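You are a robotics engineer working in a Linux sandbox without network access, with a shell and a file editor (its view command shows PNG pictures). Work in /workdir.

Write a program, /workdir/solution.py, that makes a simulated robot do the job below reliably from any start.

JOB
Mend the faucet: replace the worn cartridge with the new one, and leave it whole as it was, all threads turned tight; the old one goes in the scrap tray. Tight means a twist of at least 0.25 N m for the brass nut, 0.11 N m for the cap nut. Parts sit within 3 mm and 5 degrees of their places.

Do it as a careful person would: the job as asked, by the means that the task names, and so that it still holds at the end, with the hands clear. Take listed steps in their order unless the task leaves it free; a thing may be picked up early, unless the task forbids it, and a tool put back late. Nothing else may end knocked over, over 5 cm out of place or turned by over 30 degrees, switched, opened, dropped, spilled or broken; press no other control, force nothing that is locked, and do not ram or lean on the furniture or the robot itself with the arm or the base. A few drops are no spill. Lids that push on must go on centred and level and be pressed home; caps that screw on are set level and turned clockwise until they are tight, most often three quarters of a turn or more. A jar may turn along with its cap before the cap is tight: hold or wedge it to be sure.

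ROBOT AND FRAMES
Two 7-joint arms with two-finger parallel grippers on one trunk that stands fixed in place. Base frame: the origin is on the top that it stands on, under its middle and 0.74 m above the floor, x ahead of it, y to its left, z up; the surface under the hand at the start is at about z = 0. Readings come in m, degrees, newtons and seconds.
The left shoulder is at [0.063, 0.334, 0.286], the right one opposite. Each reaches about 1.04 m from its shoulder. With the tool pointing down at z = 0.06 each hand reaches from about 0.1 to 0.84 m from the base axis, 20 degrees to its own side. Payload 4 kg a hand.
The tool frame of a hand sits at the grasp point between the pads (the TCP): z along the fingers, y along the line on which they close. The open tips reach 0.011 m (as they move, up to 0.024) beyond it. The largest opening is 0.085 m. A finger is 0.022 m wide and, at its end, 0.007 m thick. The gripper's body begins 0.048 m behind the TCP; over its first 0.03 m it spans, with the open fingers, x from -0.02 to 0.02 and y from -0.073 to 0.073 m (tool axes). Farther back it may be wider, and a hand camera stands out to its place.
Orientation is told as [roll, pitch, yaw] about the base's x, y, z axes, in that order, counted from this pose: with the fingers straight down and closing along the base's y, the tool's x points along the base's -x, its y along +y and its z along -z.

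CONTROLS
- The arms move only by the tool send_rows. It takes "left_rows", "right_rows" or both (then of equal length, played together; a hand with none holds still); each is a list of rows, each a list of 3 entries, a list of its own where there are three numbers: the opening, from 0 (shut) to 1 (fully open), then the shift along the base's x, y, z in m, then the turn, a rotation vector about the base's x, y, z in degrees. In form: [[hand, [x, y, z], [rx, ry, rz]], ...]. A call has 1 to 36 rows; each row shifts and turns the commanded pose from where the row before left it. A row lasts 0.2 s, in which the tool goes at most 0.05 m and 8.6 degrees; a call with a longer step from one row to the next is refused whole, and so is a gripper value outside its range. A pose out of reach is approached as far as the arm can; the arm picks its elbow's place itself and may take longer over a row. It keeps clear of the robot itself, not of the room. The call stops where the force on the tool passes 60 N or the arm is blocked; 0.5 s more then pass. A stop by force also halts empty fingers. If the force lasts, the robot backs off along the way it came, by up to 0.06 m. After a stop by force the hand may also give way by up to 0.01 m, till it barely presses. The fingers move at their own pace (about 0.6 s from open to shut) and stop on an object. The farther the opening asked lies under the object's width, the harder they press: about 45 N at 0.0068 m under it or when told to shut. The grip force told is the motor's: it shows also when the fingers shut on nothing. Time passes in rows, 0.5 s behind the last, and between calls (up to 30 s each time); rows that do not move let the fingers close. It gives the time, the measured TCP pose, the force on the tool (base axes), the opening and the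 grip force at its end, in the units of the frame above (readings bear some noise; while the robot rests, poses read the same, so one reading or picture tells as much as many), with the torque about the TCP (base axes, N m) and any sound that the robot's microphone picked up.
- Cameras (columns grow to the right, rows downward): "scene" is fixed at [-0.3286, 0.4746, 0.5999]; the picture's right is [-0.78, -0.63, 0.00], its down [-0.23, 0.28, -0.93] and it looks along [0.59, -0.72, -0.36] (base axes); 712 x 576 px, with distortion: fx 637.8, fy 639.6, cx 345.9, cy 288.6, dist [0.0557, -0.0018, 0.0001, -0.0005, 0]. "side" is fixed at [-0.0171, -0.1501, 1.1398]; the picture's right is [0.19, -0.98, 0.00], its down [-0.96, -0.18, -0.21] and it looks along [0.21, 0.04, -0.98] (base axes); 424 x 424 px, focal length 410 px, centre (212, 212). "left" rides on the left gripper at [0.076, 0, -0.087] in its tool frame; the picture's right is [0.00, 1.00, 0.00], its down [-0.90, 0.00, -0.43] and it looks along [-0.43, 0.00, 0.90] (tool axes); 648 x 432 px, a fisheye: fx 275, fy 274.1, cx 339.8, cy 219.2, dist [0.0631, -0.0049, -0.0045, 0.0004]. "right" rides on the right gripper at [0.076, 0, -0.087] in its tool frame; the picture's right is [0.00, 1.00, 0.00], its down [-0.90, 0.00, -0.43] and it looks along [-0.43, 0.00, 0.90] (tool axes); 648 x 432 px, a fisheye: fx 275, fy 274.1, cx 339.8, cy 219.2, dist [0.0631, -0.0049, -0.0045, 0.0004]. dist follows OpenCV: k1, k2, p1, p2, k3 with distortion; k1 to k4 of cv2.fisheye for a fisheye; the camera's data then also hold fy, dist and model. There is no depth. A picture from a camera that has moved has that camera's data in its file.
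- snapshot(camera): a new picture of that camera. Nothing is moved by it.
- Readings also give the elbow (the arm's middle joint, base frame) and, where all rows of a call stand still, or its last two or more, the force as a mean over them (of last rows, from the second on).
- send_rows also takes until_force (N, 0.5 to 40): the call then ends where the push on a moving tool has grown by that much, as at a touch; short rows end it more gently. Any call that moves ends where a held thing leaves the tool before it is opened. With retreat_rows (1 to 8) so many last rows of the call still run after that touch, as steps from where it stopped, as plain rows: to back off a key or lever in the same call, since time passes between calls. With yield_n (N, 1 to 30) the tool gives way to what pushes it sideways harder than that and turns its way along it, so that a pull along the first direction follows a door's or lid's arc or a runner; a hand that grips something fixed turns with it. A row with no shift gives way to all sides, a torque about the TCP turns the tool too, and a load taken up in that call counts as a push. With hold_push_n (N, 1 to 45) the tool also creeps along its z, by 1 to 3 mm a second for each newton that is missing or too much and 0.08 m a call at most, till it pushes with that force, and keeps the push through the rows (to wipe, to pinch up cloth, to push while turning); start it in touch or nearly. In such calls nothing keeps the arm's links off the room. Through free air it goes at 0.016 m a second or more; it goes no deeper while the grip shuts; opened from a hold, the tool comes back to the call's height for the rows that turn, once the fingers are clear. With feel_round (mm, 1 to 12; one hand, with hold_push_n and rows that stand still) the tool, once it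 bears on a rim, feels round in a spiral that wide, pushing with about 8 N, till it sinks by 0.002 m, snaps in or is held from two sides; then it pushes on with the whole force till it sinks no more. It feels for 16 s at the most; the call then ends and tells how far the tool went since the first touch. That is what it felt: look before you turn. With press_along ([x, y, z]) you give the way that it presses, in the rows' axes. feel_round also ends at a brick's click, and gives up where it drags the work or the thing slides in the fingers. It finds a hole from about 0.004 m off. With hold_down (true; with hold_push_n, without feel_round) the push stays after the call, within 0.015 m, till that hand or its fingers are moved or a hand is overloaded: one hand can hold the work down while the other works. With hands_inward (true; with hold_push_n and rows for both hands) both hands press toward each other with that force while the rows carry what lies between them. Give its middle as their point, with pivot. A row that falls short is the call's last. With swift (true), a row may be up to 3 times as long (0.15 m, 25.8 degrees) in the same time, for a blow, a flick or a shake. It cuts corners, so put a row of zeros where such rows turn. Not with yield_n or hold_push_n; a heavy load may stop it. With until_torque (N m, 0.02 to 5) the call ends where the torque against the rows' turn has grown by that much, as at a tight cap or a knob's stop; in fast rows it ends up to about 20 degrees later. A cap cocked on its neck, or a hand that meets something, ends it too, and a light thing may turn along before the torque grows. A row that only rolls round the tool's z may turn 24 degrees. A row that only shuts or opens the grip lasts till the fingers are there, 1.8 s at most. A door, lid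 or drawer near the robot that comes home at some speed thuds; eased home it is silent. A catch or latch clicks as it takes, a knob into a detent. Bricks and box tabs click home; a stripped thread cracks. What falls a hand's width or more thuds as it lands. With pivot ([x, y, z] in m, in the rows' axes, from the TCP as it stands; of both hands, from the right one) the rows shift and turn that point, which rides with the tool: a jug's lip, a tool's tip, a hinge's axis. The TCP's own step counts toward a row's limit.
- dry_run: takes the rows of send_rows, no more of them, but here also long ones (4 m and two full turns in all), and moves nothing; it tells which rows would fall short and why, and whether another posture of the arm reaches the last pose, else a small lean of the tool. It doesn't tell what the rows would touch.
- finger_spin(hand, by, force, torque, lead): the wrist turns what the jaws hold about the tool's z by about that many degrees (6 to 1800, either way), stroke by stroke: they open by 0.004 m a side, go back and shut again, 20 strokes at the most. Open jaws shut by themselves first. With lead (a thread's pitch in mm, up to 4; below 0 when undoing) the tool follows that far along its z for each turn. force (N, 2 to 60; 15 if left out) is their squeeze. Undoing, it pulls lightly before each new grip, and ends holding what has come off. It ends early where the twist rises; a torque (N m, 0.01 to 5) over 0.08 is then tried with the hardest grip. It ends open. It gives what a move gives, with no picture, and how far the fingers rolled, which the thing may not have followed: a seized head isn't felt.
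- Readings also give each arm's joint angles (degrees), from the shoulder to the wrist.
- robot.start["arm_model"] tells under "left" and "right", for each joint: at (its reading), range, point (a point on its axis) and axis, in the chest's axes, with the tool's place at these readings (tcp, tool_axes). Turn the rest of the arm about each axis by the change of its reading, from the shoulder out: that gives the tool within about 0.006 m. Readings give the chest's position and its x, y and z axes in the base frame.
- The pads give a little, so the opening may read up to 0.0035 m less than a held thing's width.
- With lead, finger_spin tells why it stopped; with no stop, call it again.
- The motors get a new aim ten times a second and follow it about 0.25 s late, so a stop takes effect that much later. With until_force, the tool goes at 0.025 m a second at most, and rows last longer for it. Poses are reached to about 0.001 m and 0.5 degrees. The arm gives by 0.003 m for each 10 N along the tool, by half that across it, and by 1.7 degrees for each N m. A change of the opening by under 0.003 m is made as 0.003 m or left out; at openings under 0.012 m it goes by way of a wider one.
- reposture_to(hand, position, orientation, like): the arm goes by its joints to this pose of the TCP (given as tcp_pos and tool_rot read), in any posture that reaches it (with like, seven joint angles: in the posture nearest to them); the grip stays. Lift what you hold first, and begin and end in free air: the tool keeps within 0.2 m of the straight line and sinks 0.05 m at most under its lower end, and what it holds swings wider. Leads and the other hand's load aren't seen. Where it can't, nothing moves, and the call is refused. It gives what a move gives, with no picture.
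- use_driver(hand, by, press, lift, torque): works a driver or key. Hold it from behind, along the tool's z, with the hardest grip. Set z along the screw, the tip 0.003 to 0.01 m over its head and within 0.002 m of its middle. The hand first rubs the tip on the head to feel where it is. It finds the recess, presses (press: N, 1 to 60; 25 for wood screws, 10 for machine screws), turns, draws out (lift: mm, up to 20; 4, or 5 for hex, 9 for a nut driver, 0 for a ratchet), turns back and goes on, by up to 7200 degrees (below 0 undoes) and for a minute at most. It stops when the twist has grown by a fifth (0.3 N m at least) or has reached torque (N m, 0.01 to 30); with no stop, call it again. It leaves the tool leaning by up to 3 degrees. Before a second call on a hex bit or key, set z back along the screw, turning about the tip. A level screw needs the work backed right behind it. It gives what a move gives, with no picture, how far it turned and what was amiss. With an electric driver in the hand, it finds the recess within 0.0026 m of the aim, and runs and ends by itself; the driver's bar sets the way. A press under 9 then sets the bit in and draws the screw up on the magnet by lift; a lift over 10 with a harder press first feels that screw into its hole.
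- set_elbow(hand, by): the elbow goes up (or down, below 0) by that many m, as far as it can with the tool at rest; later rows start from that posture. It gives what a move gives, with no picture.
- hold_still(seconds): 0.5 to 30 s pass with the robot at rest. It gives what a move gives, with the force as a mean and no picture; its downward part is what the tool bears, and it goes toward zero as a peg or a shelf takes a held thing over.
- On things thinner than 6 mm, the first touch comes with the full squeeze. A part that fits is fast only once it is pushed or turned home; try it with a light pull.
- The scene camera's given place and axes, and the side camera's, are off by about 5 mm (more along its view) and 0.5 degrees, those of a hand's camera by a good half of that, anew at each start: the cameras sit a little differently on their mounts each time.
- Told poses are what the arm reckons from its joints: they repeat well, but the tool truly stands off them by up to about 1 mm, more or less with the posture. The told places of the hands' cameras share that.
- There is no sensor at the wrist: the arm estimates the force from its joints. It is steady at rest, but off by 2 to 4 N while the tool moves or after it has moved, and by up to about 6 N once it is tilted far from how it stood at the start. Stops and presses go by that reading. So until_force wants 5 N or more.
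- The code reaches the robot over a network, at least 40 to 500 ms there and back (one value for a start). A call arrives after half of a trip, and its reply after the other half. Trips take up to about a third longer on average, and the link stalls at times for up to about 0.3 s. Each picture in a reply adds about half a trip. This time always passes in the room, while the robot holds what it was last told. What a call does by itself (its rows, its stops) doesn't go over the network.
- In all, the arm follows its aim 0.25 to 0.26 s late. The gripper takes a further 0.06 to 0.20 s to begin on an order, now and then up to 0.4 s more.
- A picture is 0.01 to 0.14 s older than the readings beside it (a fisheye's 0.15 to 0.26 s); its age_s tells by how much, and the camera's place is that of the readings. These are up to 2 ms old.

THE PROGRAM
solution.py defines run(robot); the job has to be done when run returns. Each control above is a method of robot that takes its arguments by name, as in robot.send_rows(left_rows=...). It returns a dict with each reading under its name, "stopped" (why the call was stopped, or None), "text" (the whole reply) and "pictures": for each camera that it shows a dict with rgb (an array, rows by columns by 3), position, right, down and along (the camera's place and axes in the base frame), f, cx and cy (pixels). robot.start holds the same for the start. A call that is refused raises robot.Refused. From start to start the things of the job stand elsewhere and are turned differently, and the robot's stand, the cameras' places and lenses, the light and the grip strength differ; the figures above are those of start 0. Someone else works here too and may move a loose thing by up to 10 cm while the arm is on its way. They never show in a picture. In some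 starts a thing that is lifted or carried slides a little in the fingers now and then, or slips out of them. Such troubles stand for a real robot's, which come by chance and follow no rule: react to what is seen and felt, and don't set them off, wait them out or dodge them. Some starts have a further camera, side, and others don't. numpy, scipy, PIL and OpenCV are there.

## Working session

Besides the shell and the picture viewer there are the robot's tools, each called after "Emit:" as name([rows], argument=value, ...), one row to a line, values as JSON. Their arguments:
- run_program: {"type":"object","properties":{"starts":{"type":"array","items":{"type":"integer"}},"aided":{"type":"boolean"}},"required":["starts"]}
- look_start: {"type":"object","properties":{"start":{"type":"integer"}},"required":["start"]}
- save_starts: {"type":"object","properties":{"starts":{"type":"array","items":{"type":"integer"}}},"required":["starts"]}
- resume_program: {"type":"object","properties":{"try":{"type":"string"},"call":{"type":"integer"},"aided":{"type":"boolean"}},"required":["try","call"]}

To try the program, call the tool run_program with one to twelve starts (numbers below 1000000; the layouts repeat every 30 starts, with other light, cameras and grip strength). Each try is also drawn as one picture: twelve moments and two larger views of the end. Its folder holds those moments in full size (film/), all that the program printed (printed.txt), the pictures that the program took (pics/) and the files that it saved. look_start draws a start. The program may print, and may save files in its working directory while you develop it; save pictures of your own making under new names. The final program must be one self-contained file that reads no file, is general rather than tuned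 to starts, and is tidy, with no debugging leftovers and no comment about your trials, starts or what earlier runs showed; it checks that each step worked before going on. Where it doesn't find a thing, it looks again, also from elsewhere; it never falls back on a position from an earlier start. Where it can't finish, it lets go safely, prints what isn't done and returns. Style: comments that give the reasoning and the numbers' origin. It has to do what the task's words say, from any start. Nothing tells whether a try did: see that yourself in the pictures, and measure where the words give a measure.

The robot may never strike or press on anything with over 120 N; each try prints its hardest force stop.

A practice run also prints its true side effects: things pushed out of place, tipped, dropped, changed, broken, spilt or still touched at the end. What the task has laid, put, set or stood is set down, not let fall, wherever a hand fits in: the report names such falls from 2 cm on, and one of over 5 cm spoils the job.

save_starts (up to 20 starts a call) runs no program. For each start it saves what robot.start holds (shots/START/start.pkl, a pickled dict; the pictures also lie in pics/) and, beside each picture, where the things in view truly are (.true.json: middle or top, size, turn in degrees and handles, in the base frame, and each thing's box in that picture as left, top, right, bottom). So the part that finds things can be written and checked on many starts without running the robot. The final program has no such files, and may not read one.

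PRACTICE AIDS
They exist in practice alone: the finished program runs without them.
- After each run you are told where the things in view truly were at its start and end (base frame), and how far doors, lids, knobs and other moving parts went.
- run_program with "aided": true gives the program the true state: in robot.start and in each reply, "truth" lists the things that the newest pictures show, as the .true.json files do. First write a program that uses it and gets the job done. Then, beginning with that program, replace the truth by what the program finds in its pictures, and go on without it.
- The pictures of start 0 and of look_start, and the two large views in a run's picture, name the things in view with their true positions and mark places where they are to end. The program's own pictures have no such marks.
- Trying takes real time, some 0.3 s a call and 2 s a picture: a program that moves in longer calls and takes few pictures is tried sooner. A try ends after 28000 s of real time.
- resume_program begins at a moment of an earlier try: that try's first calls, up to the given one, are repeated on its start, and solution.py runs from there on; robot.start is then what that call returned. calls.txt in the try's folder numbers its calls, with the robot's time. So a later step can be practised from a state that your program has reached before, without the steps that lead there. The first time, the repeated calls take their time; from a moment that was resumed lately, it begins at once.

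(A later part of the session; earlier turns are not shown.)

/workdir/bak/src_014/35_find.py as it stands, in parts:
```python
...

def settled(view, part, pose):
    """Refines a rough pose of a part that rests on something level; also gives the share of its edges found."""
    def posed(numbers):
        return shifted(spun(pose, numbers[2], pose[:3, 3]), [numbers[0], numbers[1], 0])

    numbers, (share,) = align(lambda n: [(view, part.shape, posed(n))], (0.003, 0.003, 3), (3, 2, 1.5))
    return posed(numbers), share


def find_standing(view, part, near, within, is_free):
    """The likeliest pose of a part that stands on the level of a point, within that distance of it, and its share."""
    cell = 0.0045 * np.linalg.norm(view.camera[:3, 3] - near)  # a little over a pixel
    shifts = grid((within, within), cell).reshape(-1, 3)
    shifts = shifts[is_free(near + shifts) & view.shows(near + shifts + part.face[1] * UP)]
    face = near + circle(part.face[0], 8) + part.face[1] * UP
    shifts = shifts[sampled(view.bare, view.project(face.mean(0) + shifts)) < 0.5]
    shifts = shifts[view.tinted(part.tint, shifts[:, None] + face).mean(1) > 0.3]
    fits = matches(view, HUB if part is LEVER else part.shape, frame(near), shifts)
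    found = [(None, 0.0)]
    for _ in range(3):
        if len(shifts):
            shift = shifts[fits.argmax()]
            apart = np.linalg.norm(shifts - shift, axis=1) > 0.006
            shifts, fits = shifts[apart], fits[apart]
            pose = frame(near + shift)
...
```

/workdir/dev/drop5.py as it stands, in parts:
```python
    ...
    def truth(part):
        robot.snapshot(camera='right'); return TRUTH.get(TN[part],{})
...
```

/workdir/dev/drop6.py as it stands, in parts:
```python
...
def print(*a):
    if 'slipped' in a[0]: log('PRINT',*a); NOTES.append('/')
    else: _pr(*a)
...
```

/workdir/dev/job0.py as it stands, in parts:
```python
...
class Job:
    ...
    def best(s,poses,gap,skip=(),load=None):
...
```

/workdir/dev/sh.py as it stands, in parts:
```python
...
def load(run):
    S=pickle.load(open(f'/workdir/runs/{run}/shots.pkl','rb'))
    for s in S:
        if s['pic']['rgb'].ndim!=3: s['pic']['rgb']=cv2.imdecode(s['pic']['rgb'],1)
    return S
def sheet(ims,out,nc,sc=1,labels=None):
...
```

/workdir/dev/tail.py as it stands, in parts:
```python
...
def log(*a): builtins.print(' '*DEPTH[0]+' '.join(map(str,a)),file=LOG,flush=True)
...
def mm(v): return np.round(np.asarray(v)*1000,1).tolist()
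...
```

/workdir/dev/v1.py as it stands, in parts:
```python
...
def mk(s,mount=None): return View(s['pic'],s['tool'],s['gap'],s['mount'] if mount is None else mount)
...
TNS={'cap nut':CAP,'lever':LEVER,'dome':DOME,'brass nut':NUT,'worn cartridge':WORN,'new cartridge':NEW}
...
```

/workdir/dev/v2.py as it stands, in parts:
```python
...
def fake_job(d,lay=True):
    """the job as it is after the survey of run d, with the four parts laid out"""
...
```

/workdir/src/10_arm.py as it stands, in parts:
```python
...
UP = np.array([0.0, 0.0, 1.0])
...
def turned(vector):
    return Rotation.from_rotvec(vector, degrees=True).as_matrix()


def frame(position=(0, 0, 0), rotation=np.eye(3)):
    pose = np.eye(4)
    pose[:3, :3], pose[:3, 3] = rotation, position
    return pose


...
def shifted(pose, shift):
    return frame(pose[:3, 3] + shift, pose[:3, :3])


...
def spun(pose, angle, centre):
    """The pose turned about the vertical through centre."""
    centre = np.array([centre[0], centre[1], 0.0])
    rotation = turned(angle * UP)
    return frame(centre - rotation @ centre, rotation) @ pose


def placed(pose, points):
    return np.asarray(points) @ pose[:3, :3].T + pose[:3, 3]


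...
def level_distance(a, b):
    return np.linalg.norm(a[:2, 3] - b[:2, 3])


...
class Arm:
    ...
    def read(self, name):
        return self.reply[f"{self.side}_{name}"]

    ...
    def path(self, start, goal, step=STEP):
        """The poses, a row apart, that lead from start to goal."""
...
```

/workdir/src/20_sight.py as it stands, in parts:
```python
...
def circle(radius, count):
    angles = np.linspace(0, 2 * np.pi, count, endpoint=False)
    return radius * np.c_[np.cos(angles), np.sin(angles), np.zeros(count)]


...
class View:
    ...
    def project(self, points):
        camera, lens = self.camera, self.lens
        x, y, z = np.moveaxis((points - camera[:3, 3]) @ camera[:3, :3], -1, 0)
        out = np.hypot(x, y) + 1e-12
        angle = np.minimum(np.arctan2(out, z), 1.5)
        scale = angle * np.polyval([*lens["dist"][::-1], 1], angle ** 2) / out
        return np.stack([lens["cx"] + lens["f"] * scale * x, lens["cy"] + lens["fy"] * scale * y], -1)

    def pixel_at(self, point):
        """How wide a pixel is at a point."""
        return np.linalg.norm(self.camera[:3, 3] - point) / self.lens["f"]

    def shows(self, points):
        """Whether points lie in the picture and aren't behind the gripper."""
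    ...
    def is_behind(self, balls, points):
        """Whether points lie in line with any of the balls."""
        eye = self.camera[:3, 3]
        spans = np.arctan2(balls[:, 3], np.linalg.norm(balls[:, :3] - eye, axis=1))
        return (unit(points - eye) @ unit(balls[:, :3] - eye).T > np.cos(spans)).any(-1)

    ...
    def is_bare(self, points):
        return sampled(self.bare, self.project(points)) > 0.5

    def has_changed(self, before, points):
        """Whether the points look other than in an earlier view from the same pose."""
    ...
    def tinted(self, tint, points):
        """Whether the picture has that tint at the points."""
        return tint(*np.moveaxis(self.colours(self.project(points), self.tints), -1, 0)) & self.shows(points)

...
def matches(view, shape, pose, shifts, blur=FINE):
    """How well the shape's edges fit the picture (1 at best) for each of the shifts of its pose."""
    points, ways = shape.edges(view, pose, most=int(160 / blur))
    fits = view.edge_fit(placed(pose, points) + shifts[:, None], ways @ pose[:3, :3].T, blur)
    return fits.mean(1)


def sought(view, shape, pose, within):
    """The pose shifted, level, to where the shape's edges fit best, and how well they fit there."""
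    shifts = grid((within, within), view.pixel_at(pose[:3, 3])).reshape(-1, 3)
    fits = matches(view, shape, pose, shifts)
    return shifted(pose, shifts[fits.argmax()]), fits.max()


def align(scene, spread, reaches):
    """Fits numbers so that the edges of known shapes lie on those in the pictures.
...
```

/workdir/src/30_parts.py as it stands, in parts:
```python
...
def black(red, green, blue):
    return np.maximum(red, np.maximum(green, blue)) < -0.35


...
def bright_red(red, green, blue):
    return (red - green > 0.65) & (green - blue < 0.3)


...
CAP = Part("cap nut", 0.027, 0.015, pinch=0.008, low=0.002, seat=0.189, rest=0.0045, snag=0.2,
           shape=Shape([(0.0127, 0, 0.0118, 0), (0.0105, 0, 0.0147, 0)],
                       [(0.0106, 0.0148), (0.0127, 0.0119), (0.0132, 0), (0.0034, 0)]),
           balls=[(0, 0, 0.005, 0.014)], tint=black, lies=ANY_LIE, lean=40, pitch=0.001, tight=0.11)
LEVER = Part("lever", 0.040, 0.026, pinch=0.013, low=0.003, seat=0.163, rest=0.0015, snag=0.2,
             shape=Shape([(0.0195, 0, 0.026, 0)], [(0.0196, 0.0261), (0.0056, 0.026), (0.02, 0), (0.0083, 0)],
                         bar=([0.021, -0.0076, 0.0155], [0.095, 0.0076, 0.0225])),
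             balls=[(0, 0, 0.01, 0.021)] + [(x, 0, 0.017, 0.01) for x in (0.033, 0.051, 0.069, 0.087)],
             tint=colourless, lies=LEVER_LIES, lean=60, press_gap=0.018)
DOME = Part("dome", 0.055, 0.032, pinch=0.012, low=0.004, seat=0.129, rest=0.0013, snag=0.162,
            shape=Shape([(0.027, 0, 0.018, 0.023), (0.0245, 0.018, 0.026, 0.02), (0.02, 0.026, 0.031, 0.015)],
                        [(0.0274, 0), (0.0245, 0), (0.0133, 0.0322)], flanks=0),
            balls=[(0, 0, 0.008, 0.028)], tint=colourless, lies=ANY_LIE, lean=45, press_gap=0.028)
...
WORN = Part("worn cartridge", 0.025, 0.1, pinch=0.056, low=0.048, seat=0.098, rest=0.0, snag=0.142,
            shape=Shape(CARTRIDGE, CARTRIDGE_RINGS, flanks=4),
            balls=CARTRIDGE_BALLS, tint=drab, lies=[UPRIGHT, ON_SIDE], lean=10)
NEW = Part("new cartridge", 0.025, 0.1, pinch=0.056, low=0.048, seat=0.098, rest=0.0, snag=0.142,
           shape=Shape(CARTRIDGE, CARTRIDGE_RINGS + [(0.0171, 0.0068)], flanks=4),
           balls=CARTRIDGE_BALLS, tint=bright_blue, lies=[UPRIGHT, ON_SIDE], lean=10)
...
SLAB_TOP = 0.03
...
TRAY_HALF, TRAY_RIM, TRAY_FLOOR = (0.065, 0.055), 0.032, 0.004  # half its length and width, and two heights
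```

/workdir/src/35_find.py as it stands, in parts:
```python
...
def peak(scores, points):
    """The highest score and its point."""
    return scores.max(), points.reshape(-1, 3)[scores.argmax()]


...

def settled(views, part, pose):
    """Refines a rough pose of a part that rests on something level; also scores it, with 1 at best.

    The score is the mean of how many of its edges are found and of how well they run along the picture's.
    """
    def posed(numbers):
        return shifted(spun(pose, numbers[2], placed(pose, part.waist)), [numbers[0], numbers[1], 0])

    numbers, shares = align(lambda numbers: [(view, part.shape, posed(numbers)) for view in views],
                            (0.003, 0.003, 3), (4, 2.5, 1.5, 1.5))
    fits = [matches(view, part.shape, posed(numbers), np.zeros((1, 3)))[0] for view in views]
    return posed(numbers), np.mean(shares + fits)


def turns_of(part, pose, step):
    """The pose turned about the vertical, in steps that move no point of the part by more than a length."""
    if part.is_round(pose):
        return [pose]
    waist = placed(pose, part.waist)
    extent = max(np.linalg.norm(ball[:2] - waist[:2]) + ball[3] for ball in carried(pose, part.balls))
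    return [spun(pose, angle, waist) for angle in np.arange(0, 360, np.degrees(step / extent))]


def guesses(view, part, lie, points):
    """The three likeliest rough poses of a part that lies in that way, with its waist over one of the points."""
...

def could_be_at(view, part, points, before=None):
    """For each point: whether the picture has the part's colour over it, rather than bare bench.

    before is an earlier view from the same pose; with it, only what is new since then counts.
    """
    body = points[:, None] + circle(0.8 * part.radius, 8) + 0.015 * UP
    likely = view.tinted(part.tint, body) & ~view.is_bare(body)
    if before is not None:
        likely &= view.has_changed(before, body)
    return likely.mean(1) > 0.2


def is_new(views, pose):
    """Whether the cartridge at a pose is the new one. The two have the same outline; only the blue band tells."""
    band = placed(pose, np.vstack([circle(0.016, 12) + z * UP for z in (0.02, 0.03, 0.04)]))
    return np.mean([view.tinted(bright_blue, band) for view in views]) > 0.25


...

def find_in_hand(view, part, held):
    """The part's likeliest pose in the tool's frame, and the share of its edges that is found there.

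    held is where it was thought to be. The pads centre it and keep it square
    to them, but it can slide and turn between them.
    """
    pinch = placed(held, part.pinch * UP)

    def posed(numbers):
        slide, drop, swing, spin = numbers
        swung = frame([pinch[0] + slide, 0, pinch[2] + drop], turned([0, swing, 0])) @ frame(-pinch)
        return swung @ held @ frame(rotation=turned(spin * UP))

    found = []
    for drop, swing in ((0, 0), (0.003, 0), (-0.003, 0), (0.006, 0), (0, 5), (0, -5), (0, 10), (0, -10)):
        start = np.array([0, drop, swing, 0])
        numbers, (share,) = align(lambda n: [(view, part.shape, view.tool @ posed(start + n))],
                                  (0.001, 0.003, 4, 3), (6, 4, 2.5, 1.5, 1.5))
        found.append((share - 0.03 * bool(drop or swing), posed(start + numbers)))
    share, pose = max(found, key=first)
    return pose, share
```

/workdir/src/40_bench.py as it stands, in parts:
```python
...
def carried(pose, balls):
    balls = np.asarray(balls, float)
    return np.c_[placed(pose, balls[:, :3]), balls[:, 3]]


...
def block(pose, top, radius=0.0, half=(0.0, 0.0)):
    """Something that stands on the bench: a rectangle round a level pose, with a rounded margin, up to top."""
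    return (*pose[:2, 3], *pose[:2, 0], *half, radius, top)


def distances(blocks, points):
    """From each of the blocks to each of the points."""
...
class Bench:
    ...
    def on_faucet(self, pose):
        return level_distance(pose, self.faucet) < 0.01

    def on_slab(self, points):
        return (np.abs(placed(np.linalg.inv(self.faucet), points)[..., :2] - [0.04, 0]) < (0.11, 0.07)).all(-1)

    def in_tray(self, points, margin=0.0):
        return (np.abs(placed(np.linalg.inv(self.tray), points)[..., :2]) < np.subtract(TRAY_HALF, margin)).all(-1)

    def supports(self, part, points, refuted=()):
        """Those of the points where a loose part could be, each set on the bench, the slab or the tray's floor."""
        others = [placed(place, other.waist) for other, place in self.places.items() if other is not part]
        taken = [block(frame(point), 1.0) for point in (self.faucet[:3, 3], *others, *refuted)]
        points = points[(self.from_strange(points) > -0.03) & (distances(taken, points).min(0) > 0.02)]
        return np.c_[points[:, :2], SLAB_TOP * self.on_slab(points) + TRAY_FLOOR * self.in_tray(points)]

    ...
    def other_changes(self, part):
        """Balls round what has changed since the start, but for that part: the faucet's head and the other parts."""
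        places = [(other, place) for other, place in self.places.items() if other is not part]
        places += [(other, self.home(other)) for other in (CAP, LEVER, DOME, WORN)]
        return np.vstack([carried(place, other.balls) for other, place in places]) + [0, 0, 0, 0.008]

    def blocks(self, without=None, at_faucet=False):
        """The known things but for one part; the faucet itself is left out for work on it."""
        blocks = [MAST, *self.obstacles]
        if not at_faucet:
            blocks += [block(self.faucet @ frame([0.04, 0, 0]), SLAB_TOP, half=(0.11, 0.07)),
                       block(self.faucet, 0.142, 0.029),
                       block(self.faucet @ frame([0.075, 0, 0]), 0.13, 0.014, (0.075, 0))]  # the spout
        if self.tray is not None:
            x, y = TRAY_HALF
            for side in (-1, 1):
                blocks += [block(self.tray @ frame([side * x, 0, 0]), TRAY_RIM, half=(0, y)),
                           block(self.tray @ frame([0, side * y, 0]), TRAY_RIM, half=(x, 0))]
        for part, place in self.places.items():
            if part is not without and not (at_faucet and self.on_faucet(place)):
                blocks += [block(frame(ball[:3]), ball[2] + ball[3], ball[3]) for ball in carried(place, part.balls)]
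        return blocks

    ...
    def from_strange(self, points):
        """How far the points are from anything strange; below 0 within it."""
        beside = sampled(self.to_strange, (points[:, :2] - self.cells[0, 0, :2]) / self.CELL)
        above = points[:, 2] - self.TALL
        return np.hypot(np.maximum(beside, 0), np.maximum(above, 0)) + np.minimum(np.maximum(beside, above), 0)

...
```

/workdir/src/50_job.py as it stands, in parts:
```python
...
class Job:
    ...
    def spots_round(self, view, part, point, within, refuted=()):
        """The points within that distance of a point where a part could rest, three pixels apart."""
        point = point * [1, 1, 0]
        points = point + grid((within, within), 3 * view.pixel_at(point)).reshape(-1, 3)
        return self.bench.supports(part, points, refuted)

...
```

View /workdir/tmp/a.png

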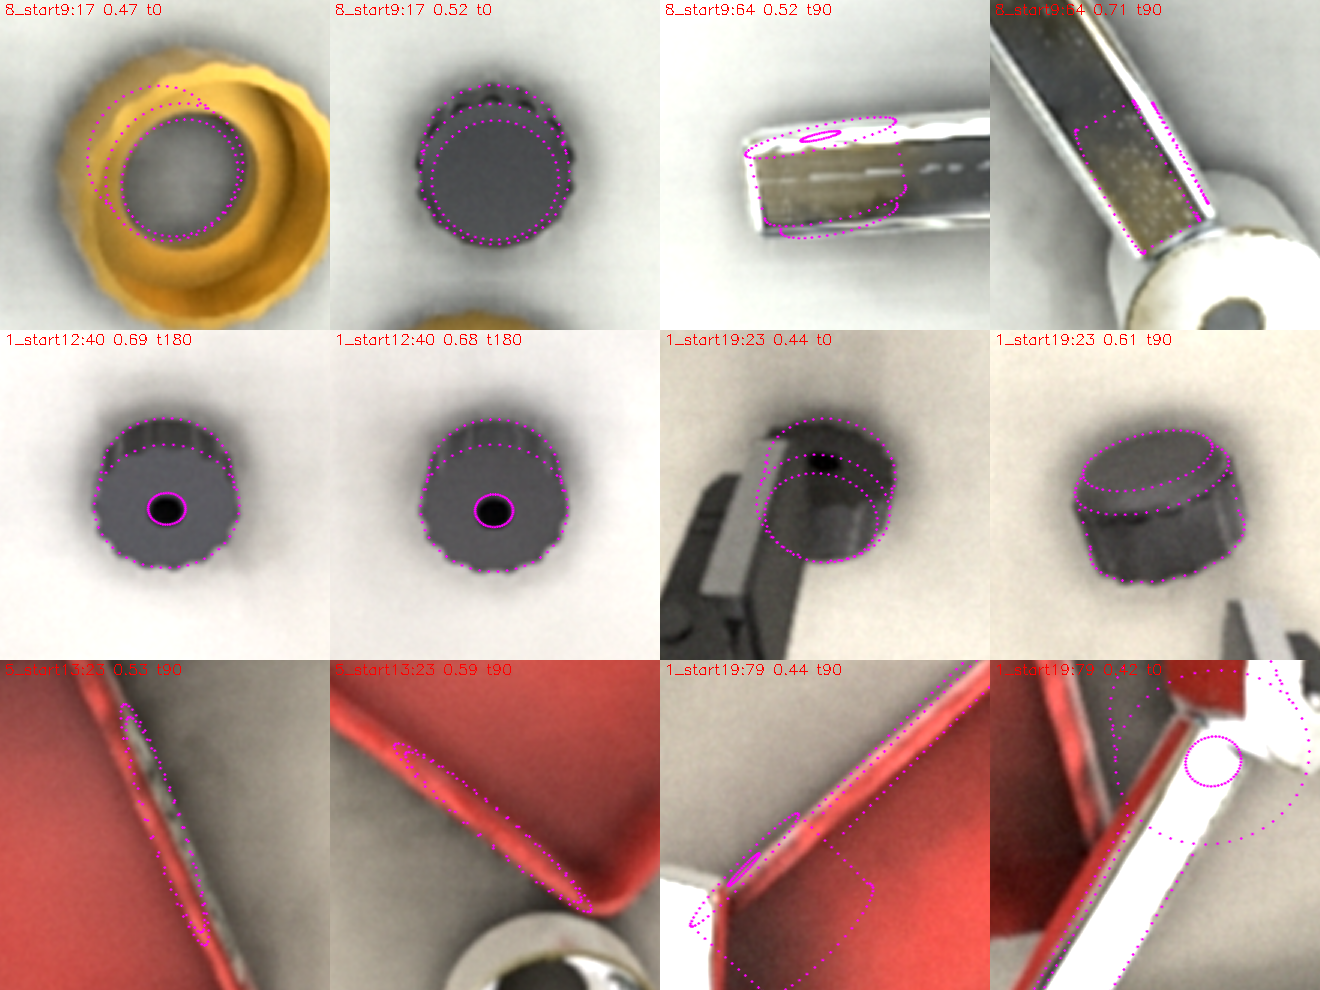

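```bash
cd /workdir; cat > dev/t_new.py <<'E'
# newness of the bench in the searches' views: at the lost part against elsewhere
exec(open('/workdir/dev/v2.py').read())
from multiprocessing import Pool
TN={'cap nut':'cap nut','lever':'faucet lever','dome':'trim dome','brass nut':'brass nut','worn cartridge':'worn cartridge','new cartridge':'new cartridge'}
def searches(d):
    L=open(f'/workdir/runs/{d}/log.txt').read().splitlines(); out=[]; places={}; cur=None; tray=None
    for l in L:
        s=l.strip(); dep=len(l)-len(l.lstrip())
        if cur and dep<=cur['dep']: out.append(cur); cur=None
        if s.startswith('SEARCH') and not cur: cur=dict(part=TNS[s[7:]],dep=dep,shots=[],places=dict(places),found=None)
        if s.startswith('SHOT') and cur: cur['shots'].append(int(s.split()[1]))
        m=re.match(r'find_loose (.*?) (\[.*?\]) yaw (\S+) tilt (\S+) share (\S+)',s)
        if m and float(m[5])>0.55 and ('views 2' in s or not cur):
            p=frame(np.array(eval(m[2]))/1e3,turned(float(m[3])*UP)@turned([0,float(m[4])*(float(m[4])<20),0])); places[TNS[m[1]]]=p
            if cur and TNS[m[1]] is cur['part']: cur['found']=p[:3,3]
    return out
def newness(view,part,points,before):
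    body=points[:,None]+np.vstack([circle(0.8*part.radius,8),circle(0.4*part.radius,4)])+0.015*UP
    return (view.tinted(part.tint,body)&~view.is_bare(body)&view.has_changed(before,body)).mean(1)
def one(d):
    try: job=fake_job(d,False)
    except Exception as e: return []
    S=load(d); b=job.bench; base=dict(b.places); o=[]
    for e in searches(d):
        part=e['part']; b.places={**base,**e['places']}
        t=truth(S[e['shots'][-1]],TN[part.name]) if e['shots'] else None
        if e['found'] is not None: tc=e['found'][:2]; tilt='F'
        elif t and t['centre'][2]<0.07: tc=np.array(t['centre'][:2]); tilt=t['tilt']
        else: continue
        if level_distance(frame([*tc,0]),b.faucet)<0.02: continue
        for k in e['shots']:
            r=[r for r in range(9) if np.abs(S[k]['tool']-S[r]['tool']).max()<0.02]
            if not r: continue
            v,bf=mk(S[k]),mk(S[r[0]],S[k]['mount'])
            P=job.spots_round(v,part,v.tool[:3,3],0.36); P=P[~v.is_behind(b.other_changes(part),P+0.015*UP)]
            n=newness(v,part,P,bf); dist=np.linalg.norm(P[:,:2]-tc,axis=1); R=0.1 if part in (LEVER,WORN,NEW) else 0.05
            near=dist<R; seen=v.shows(np.array([*tc,0.015])) and dist.min()<0.02
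            o.append((d,k,part.name,tilt,seen,n[near].max(initial=0),n[~near].max(initial=0),P[~near][n[~near].argmax()].round(3)))
    return o
if __name__=='__main__':
    ds=sorted(os.path.basename(os.path.dirname(f)) for f in glob.glob('/workdir/runs/02[1458]_start*/shots.pkl'))
    O=sum(Pool(2).map(one,ds,1),[]); pickle.dump(O,open('/workdir/tmp/new.pkl','wb'))
    for name in TN:
        A=[o for o in O if o[2]==name]
        if not A: continue
        pos=np.array([o[5] for o in A if o[4]]); neg=np.array([o[6] for o in A])
        print(name,len(A),'pos',np.percentile(pos,[0,10,25,50,75]).round(2),'neg',np.percentile(neg,[25,50,75,90,100]).round(2))
        print('   worst neg',[(o[0][2:],o[1],round(o[6],2),o[7].tolist()) for o in sorted(A,key=lambda o:-o[6])[:3]])
E
OMP_NUM_THREADS=1 OPENBLAS_NUM_THREADS=1 timeout 570 python dev/t_new.py
```

```text
cap nut 14 pos [1. 1. 1. 1. 1.] neg [0.17 0.25 0.4  0.98 1.  ]
   worst neg [('8_start10', 44, np.float64(1.0), [0.256, -0.359, 0.004]), ('8_start3', 38, np.float64(1.0), [0.363, -0.288, 0.004]), ('8_start3', 43, np.float64(0.92), [0.443, -0.278, 0.004])]
lever 78 pos [0.42 1.   1.   1.   1.  ] neg [0.5  0.5  0.58 0.75 1.  ]
   worst neg [('4_start19', 19, np.float64(1.0), [0.529, -0.036, 0.0]), ('4_start8', 19, np.float64(1.0), [0.527, -0.162, 0.0]), ('8_start6', 60, np.float64(1.0), [0.182, -0.298, 0.0])]
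dome 65 pos [0.92 1.   1.   1.   1.  ] neg [0.83 0.92 1.   1.   1.  ]
   worst neg [('4_start0', 15, np.float64(1.0), [0.38, -0.537, 0.0]), ('4_start12', 29, np.float64(1.0), [0.491, -0.044, 0.0]), ('4_start17', 29, np.float64(1.0), [0.426, -0.088, 0.0])]
brass nut 15 pos [0.25 0.36 0.65 0.67 0.77] neg [0.   0.   0.12 0.4  0.58]
   worst neg [('8_start9', 58, np.float64(0.58), [0.485, -0.526, 0.0]), ('8_start9', 46, np.float64(0.5), [0.479, -0.529, 0.0]), ('8_start9', 53, np.float64(0.25), [0.493, -0.522, 0.0])]
worn cartridge 58 pos [1. 1. 1. 1. 1.] neg [0.5  0.62 0.83 1.   1.  ]
   worst neg [('8_start11', 23, np.float64(1.0), [0.452, -0.169, 0.0]), ('8_start11', 27, np.float64(1.0), [0.44, -0.167, 0.0]), ('8_start11', 29, np.float64(1.0), [0.452, -0.162, 0.0])]
```

```bash
cd /workdir; cat > dev/t_new2.py <<'E'
exec(open('/workdir/dev/t_new.py').read().split("if __name__")[0])
ims=[];lab=[]
for key in sys.argv[1:]:
    d,k=key.split(':'); k=int(k); job=fake_job(d,False); S=load(d); b=job.bench
    e=[e for e in searches(d) if k in e['shots']][0]; part=e['part']; b.places={**b.places,**e['places']}
    r=[r for r in range(9) if np.abs(S[k]['tool']-S[r]['tool']).max()<0.02]; v,bf=mk(S[k]),mk(S[r[0]],S[k]['mount'])
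    P=job.spots_round(v,part,v.tool[:3,3],0.36)+0.015*UP
    new=v.tinted(part.tint,P)&~v.is_bare(P)&v.has_changed(bf,P); m=v.is_behind(b.other_changes(part),P)
    im=v.rgb.copy(); px=np.round(v.project(P)).astype(int)
    for q in px[new&~m]: cv2.circle(im,tuple(q),1,(255,0,255),-1)
    for q in px[new&m]: cv2.circle(im,tuple(q),0,(0,255,0),-1)
    ims.append(im); lab.append(key+' '+part.name)
sheet(ims,'/workdir/tmp/a.png',2,labels=lab)
E
python dev/t_new2.py 028_start10:44 028_start6:60 028_start11:23 028_start5:38 028_start4:28 024_start12:29
```

```text
(no output)
```

View /workdir/tmp/a.png

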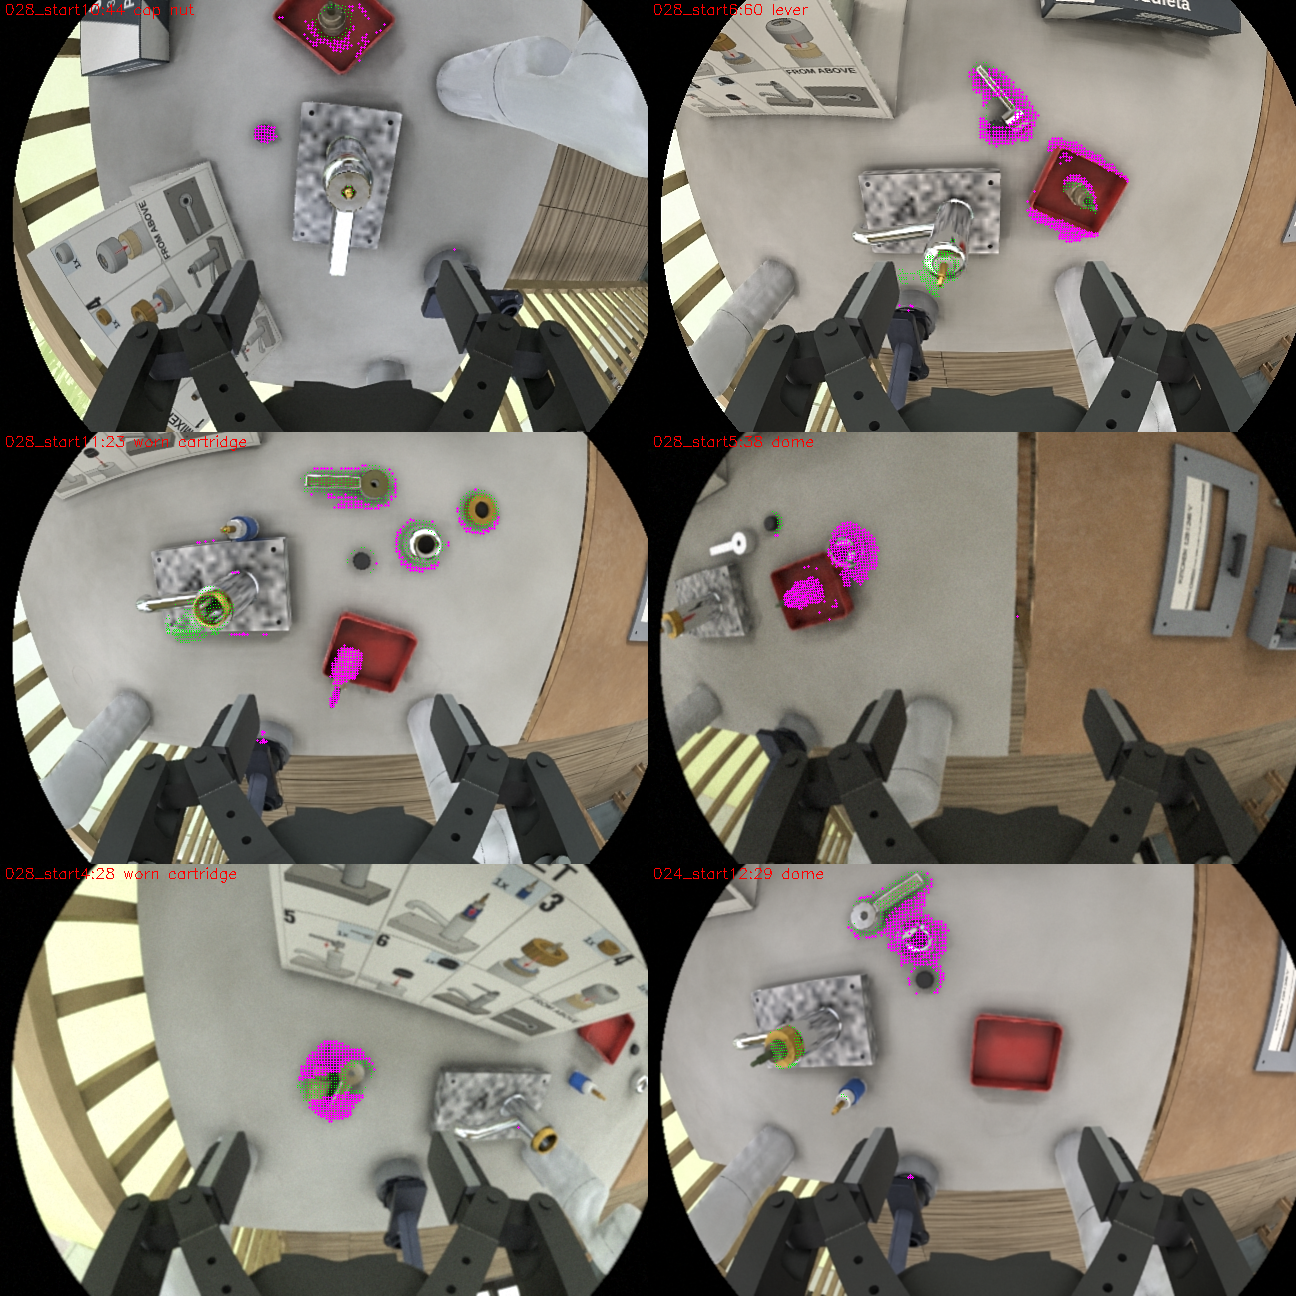

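```bash
cd /workdir; cp -r src bak/src_028; python - <<'E'
def rep(f,a,b):
    s=open(f).read(); assert s.count(a)==1,(f,a[:50],s.count(a)); open(f,'w').write(s.replace(a,b))
def between(f,a,b,new):
    s=open(f).read(); i=s.index(a); j=s.index(b,i); open(f,'w').write(s[:i]+new+s[j:])
F='src/35_find.py'
between(F,'def settled(','def turns_of(','''def settled(view, part, pose):
    """Refines a rough pose of a part that rests on something level; also scores it, with 1 at best.

    The score is the mean of how many of its edges are found and of how well they run along the picture's.
    """
    def posed(numbers):
        return shifted(spun(pose, numbers[2], placed(pose, part.waist)), [numbers[0], numbers[1], 0])

    numbers, (share,) = align(lambda numbers: [(view, part.shape, posed(numbers))], (0.003, 0.003, 3),
                              (4, 2.5, 1.5, 1.5))
    return posed(numbers), (share + matches(view, part.shape, posed(numbers), np.zeros((1, 3)))[0]) / 2


def confirmed(view, part, pose, score):
    """Holds a fit against a view from another side; returns the mean of the two fits.

    The arm's errors set them up to 2 mm apart. More than that means a wrong height, and so a wrong lie.
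    """
    other, other_score = settled(view, part, sought(view, part.shape, pose, 0.003)[0])
    apart = placed(other, part.waist) - placed(pose, part.waist)
    return shifted(pose, apart / 2), (score + other_score) / 2 - 30 * max(np.linalg.norm(apart) - 0.002, 0)


''')
between(F,'def could_be_at(','def find_in_hand(','''def is_new(view, pose):
    """Whether the cartridge at a pose is the new one. Both have the same outline, but half of its body looks blue."""
    body = placed(pose, np.vstack([circle(0.016, 12) + z * UP for z in (0.02, 0.03, 0.04)]))
    return view.tinted(bright_blue, body).mean() > 0.25


def find_loose(views, part, lies, points):
    """The likeliest pose of a part that rests on one of the points in one of the lies, and its score."""
    view = views[0]
    body = points[:, None] + circle(0.8 * part.radius, 8) + 0.015 * UP
    points = points[(view.tinted(part.tint, body) & ~view.is_bare(body)).mean(1) > 0.2]
    if not len(points):
        return None, 0.0
    found = [settled(view, part, sought(view, part.shape, pose, 3 * view.pixel_at(pose[:3, 3]))[0])
             for lie in lies for pose in guesses(view, part, lie, points)]
    found = [(pose, score) for pose, score in found if not (part is WORN and is_new(view, pose))]
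    for other in views[1:]:
        found = [confirmed(other, part, *fit) for fit in found]
    return max(found, key=second, default=(None, 0.0))


def find_on_faucet(view, part, faucet):
    """The likeliest pose of a part on the faucet's axis, home or caught higher up, and its score."""
    home = shifted(faucet, part.seat * UP)
    rises = np.arange(0, part.snag - part.seat, 0.001)[:, None] * UP
    turns = [spun(home, angle, home[:3, 3]) for angle in np.arange(0, 360, 1.5 if part is LEVER else 360)]
    fits = np.array([matches(view, part.shape, turn, rises) for turn in turns])
    turn, rise = np.unravel_index(fits.argmax(), fits.shape)
    pose, score = settled(view, part, shifted(turns[turn], rises[rise]))
    return pose, score * (level_distance(pose, home) < 0.003)


''')
rep('src/30_parts.py','''    return np.maximum(red, np.maximum(green, blue)) < -0.35
''','''    return (np.maximum(red, np.maximum(green, blue)) < -0.35) & ~bright_red(red, green, blue)
''')
B='src/40_bench.py'
between(B,'    def supports(','    def blocks(','''    def grounded(self, points):
        """The points set on the bench, the slab or the tray's floor."""
        return points * [1, 1, 0] + (SLAB_TOP * self.on_slab(points) + TRAY_FLOOR * self.in_tray(points))[..., None] * UP

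    def bulk(self, without):
        """The balls of all parts but one."""
        return np.vstack([carried(place, part.balls) for part, place in self.places.items() if part is not without])

    def supports(self, part, points):
        """Those of the points where a loose part could be, grounded. No part is thinner than 14 mm."""
        taken = [block(frame(point), 1.0) for point in (self.faucet[:3, 3], *self.bulk(without=part)[:, :3])]
        return self.grounded(points[(self.from_strange(points) > -0.03) & (distances(taken, points).min(0) > 0.014)])

    def missed(self, view):
        """The loose parts that a view from afar should show at their places, and doesn't."""
        return [part for part, place in self.places.items()
                if not self.on_faucet(place) and view.shows(place[:3, 3])
                and sought(view, part.shape, place, 0.015)[1] < 0.4]

    def newest(self, view, before, part, refuted):
        """Where a view has the most of a part's colour that an earlier one from its pose had not, and how solidly.

        The other parts, the faucet's head and the refuted points are left out, with 12 mm for their shadows.
        """
        points = self.grounded(self.cells) + 0.015 * UP
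        known = [self.bulk(without=part)] + [carried(self.home(each), each.balls) for each in (CAP, LEVER, DOME, WORN)]
        known = np.vstack(known + [[*point, part.radius] for point in refuted]) + [0, 0, 0, 0.012]
        new = view.tinted(part.tint, points) & ~view.is_bare(points) & view.has_changed(before, points)
        new &= ~view.is_behind(known, points) & (self.to_strange > -0.03)
        return peak(ndimage.gaussian_filter(new.astype(float), 0.6 * part.radius / self.CELL), points)

''')
E
cat > dev/t_new3.py <<'E'
exec(open('/workdir/dev/t_new.py').read().split("def newness")[0].replace("float(m[5])>0.55","float(m[5])>0.5"))
def one(d):
    try: job=fake_job(d,False)
    except Exception as e: return [],[]
    S=load(d); b=job.bench; base=dict(b.places); o=[]; M=[]
    for e in searches(d):
        part=e['part']; b.places={**base,**e['places']}
        t=truth(S[e['shots'][-1]],TN[part.name]) if e['shots'] else None
        if e['found'] is not None: tc=e['found'][:2]; tilt='F'
        elif t and t['centre'][2]<0.07: tc=np.array(t['centre'][:2]); tilt=t['tilt']
        else: continue
        if level_distance(frame([*tc,0]),b.faucet)<0.02: continue
        if WORN not in e['places'] and 'SCRAP' in open(f'/workdir/runs/{d}/log.txt').read().split('SHOT %d\n'%e['shots'][0])[0] and part is not WORN:
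            tw=truth(S[e['shots'][0]],'worn cartridge')
            if tw: b.places[WORN]=frame([*tw['centre'][:2],0.004])
        for k in e['shots']:
            r=[r for r in range(9) if np.abs(S[k]['tool']-S[r]['tool']).max()<0.02]
            if not r: continue
            v,bf=mk(S[k]),mk(S[r[0]],S[k]['mount'])
            sc,p=b.newest(v,bf,part,[]); dist=np.linalg.norm(p[:2]-tc); R=0.1 if part in (LEVER,WORN,NEW) else 0.04
            neg,q=b.newest(v,bf,part,[[*(tc+o_[:2]),0.015] for o_ in np.vstack([[0,0,0],circle(R*0.4,8),circle(R*0.8,12)])])
            o.append((d,k,part.name,tilt,v.shows(np.array([*tc,0.015])),sc*(dist<R),neg,q.round(3),dist))
            for other,pl in b.places.items():
                t=truth(S[k],TN[other.name])
                if other is not part and not b.on_faucet(pl) and v.shows(pl[:3,3]) and t:
                    there=np.linalg.norm(placed(pl,[0.0375*(other is LEVER),0,other.height/2])[:2]-t['centre'][:2])<0.016
                    M.append((d,k,other.name,there,sought(v,other.shape,pl,0.015)[1]))
    return o,M
if __name__=='__main__':
    ds=sorted(os.path.basename(os.path.dirname(f)) for f in glob.glob('/workdir/runs/02[1458]_start*/shots.pkl'))
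    R=Pool(2).map(one,ds,1); O=sum([r[0] for r in R],[]); M=sum([r[1] for r in R],[])
    for name in TN:
        A=[o for o in O if o[2]==name]
        if A:
            pos=np.array([o[5] for o in A if o[4]]); neg=np.array([o[6] for o in A])
            print(name,len(A),'pos',np.percentile(pos,[0,10,25,50,75]).round(2),'neg',np.percentile(neg,[25,50,75,90,100]).round(2),'dist',np.percentile([o[8] for o in A if o[5]>0.3],[50,90,100]).round(3))
            print('   worst neg',['%s:%d=%.2f'%(o[0],o[1],o[6]) for o in sorted(A,key=lambda o:-o[6])[:4]],'worst pos',['%s:%d=%.2f'%(o[0],o[1],o[5]) for o in sorted([o for o in A if o[4]],key=lambda o:o[5])[:3]])
        for there in (True,False):
            m=[x[4] for x in M if x[2]==name and x[3]==there]
            if m: print('   there' if there else '   away',len(m),np.percentile(m,[0,10,25,50,75,100]).round(2))
E
OMP_NUM_THREADS=1 OPENBLAS_NUM_THREADS=1 timeout 570 python dev/t_new3.py
```

```text
cap nut 14 pos [0.   0.81 0.84 0.88 0.94] neg [0.08 0.15 0.22 0.3  0.33] dist [0.01 0.01 0.01]
   worst neg ['021_start7:18=0.33', '021_start3:35=0.31', '028_start3:38=0.26', '021_start3:15=0.22'] worst pos ['028_start3:38=0.00', '028_start3:43=0.80', '021_start7:10=0.83']
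   there 184 [0.17 0.62 0.69 0.81 0.86 0.91]
   away 13 [0.04 0.04 0.05 0.06 0.07 0.56]
lever 78 pos [0.   0.86 0.91 0.94 0.98] neg [0.06 0.1  0.17 0.33 0.9 ] dist [0.03 0.06 0.09]
   worst neg ['024_start8:19=0.90', '028_start6:60=0.82', '024_start19:19=0.76', '021_start19:87=0.60'] worst pos ['028_start6:60=0.00', '021_start19:87=0.77', '021_start19:81=0.80']
   there 68 [0.35 0.57 0.63 0.69 0.74 0.83]
   away 55 [-0.02  0.1   0.13  0.29  0.36  0.43]
dome 65 pos [0.   0.   0.8  0.87 0.89] neg [0.21 0.37 0.69 0.79 0.93] dist [0.01 0.03 0.04]
   worst neg ['024_start9:22=0.93', '028_start2:38=0.83', '028_start4:162=0.83', '028_start4:138=0.83'] worst pos ['021_start7:54=0.00', '021_start7:59=0.00', '024_start9:22=0.00']
   there 58 [0.47 0.51 0.6  0.65 0.73 0.9 ]
   away 7 [0.01 0.01 0.02 0.04 0.08 0.16]
brass nut 15 pos [0.09 0.18 0.34 0.41 0.58] neg [0. 0. 0. 0. 0.] dist [0.01 0.03 0.04]
   worst neg ['021_start7:77=0.00', '028_start121:57=0.00', '028_start5:21=0.00', '028_start6:28=0.00'] worst pos ['028_start6:28=0.09', '028_start9:16=0.14', '028_start9:72=0.34']
   there 41 [0.47 0.49 0.74 0.75 0.82 0.92]
   away 22 [0.   0.01 0.02 0.02 0.04 0.13]
worn cartridge 58 pos [0.   0.87 0.95 0.96 0.97] neg [0.16 0.25 0.5  0.72 1.  ] dist [0.03 0.08 0.09]
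   worst neg ['028_start4:63=1.00', '028_start4:23=1.00', '028_start4:83=0.94', '028_start4:104=0.93'] worst pos ['028_start4:23=0.00', '028_start4:63=0.00', '028_start4:40=0.86']
   there 27 [0.02 0.08 0.25 0.52 0.59 0.7 ]
   away 4 [0.09 0.14 0.21 0.47 0.71 0.72]
   there 183 [0.24 0.6  0.66 0.71 0.74 0.88]
   away 43 [0.01 0.02 0.05 0.06 0.1  0.28]
```

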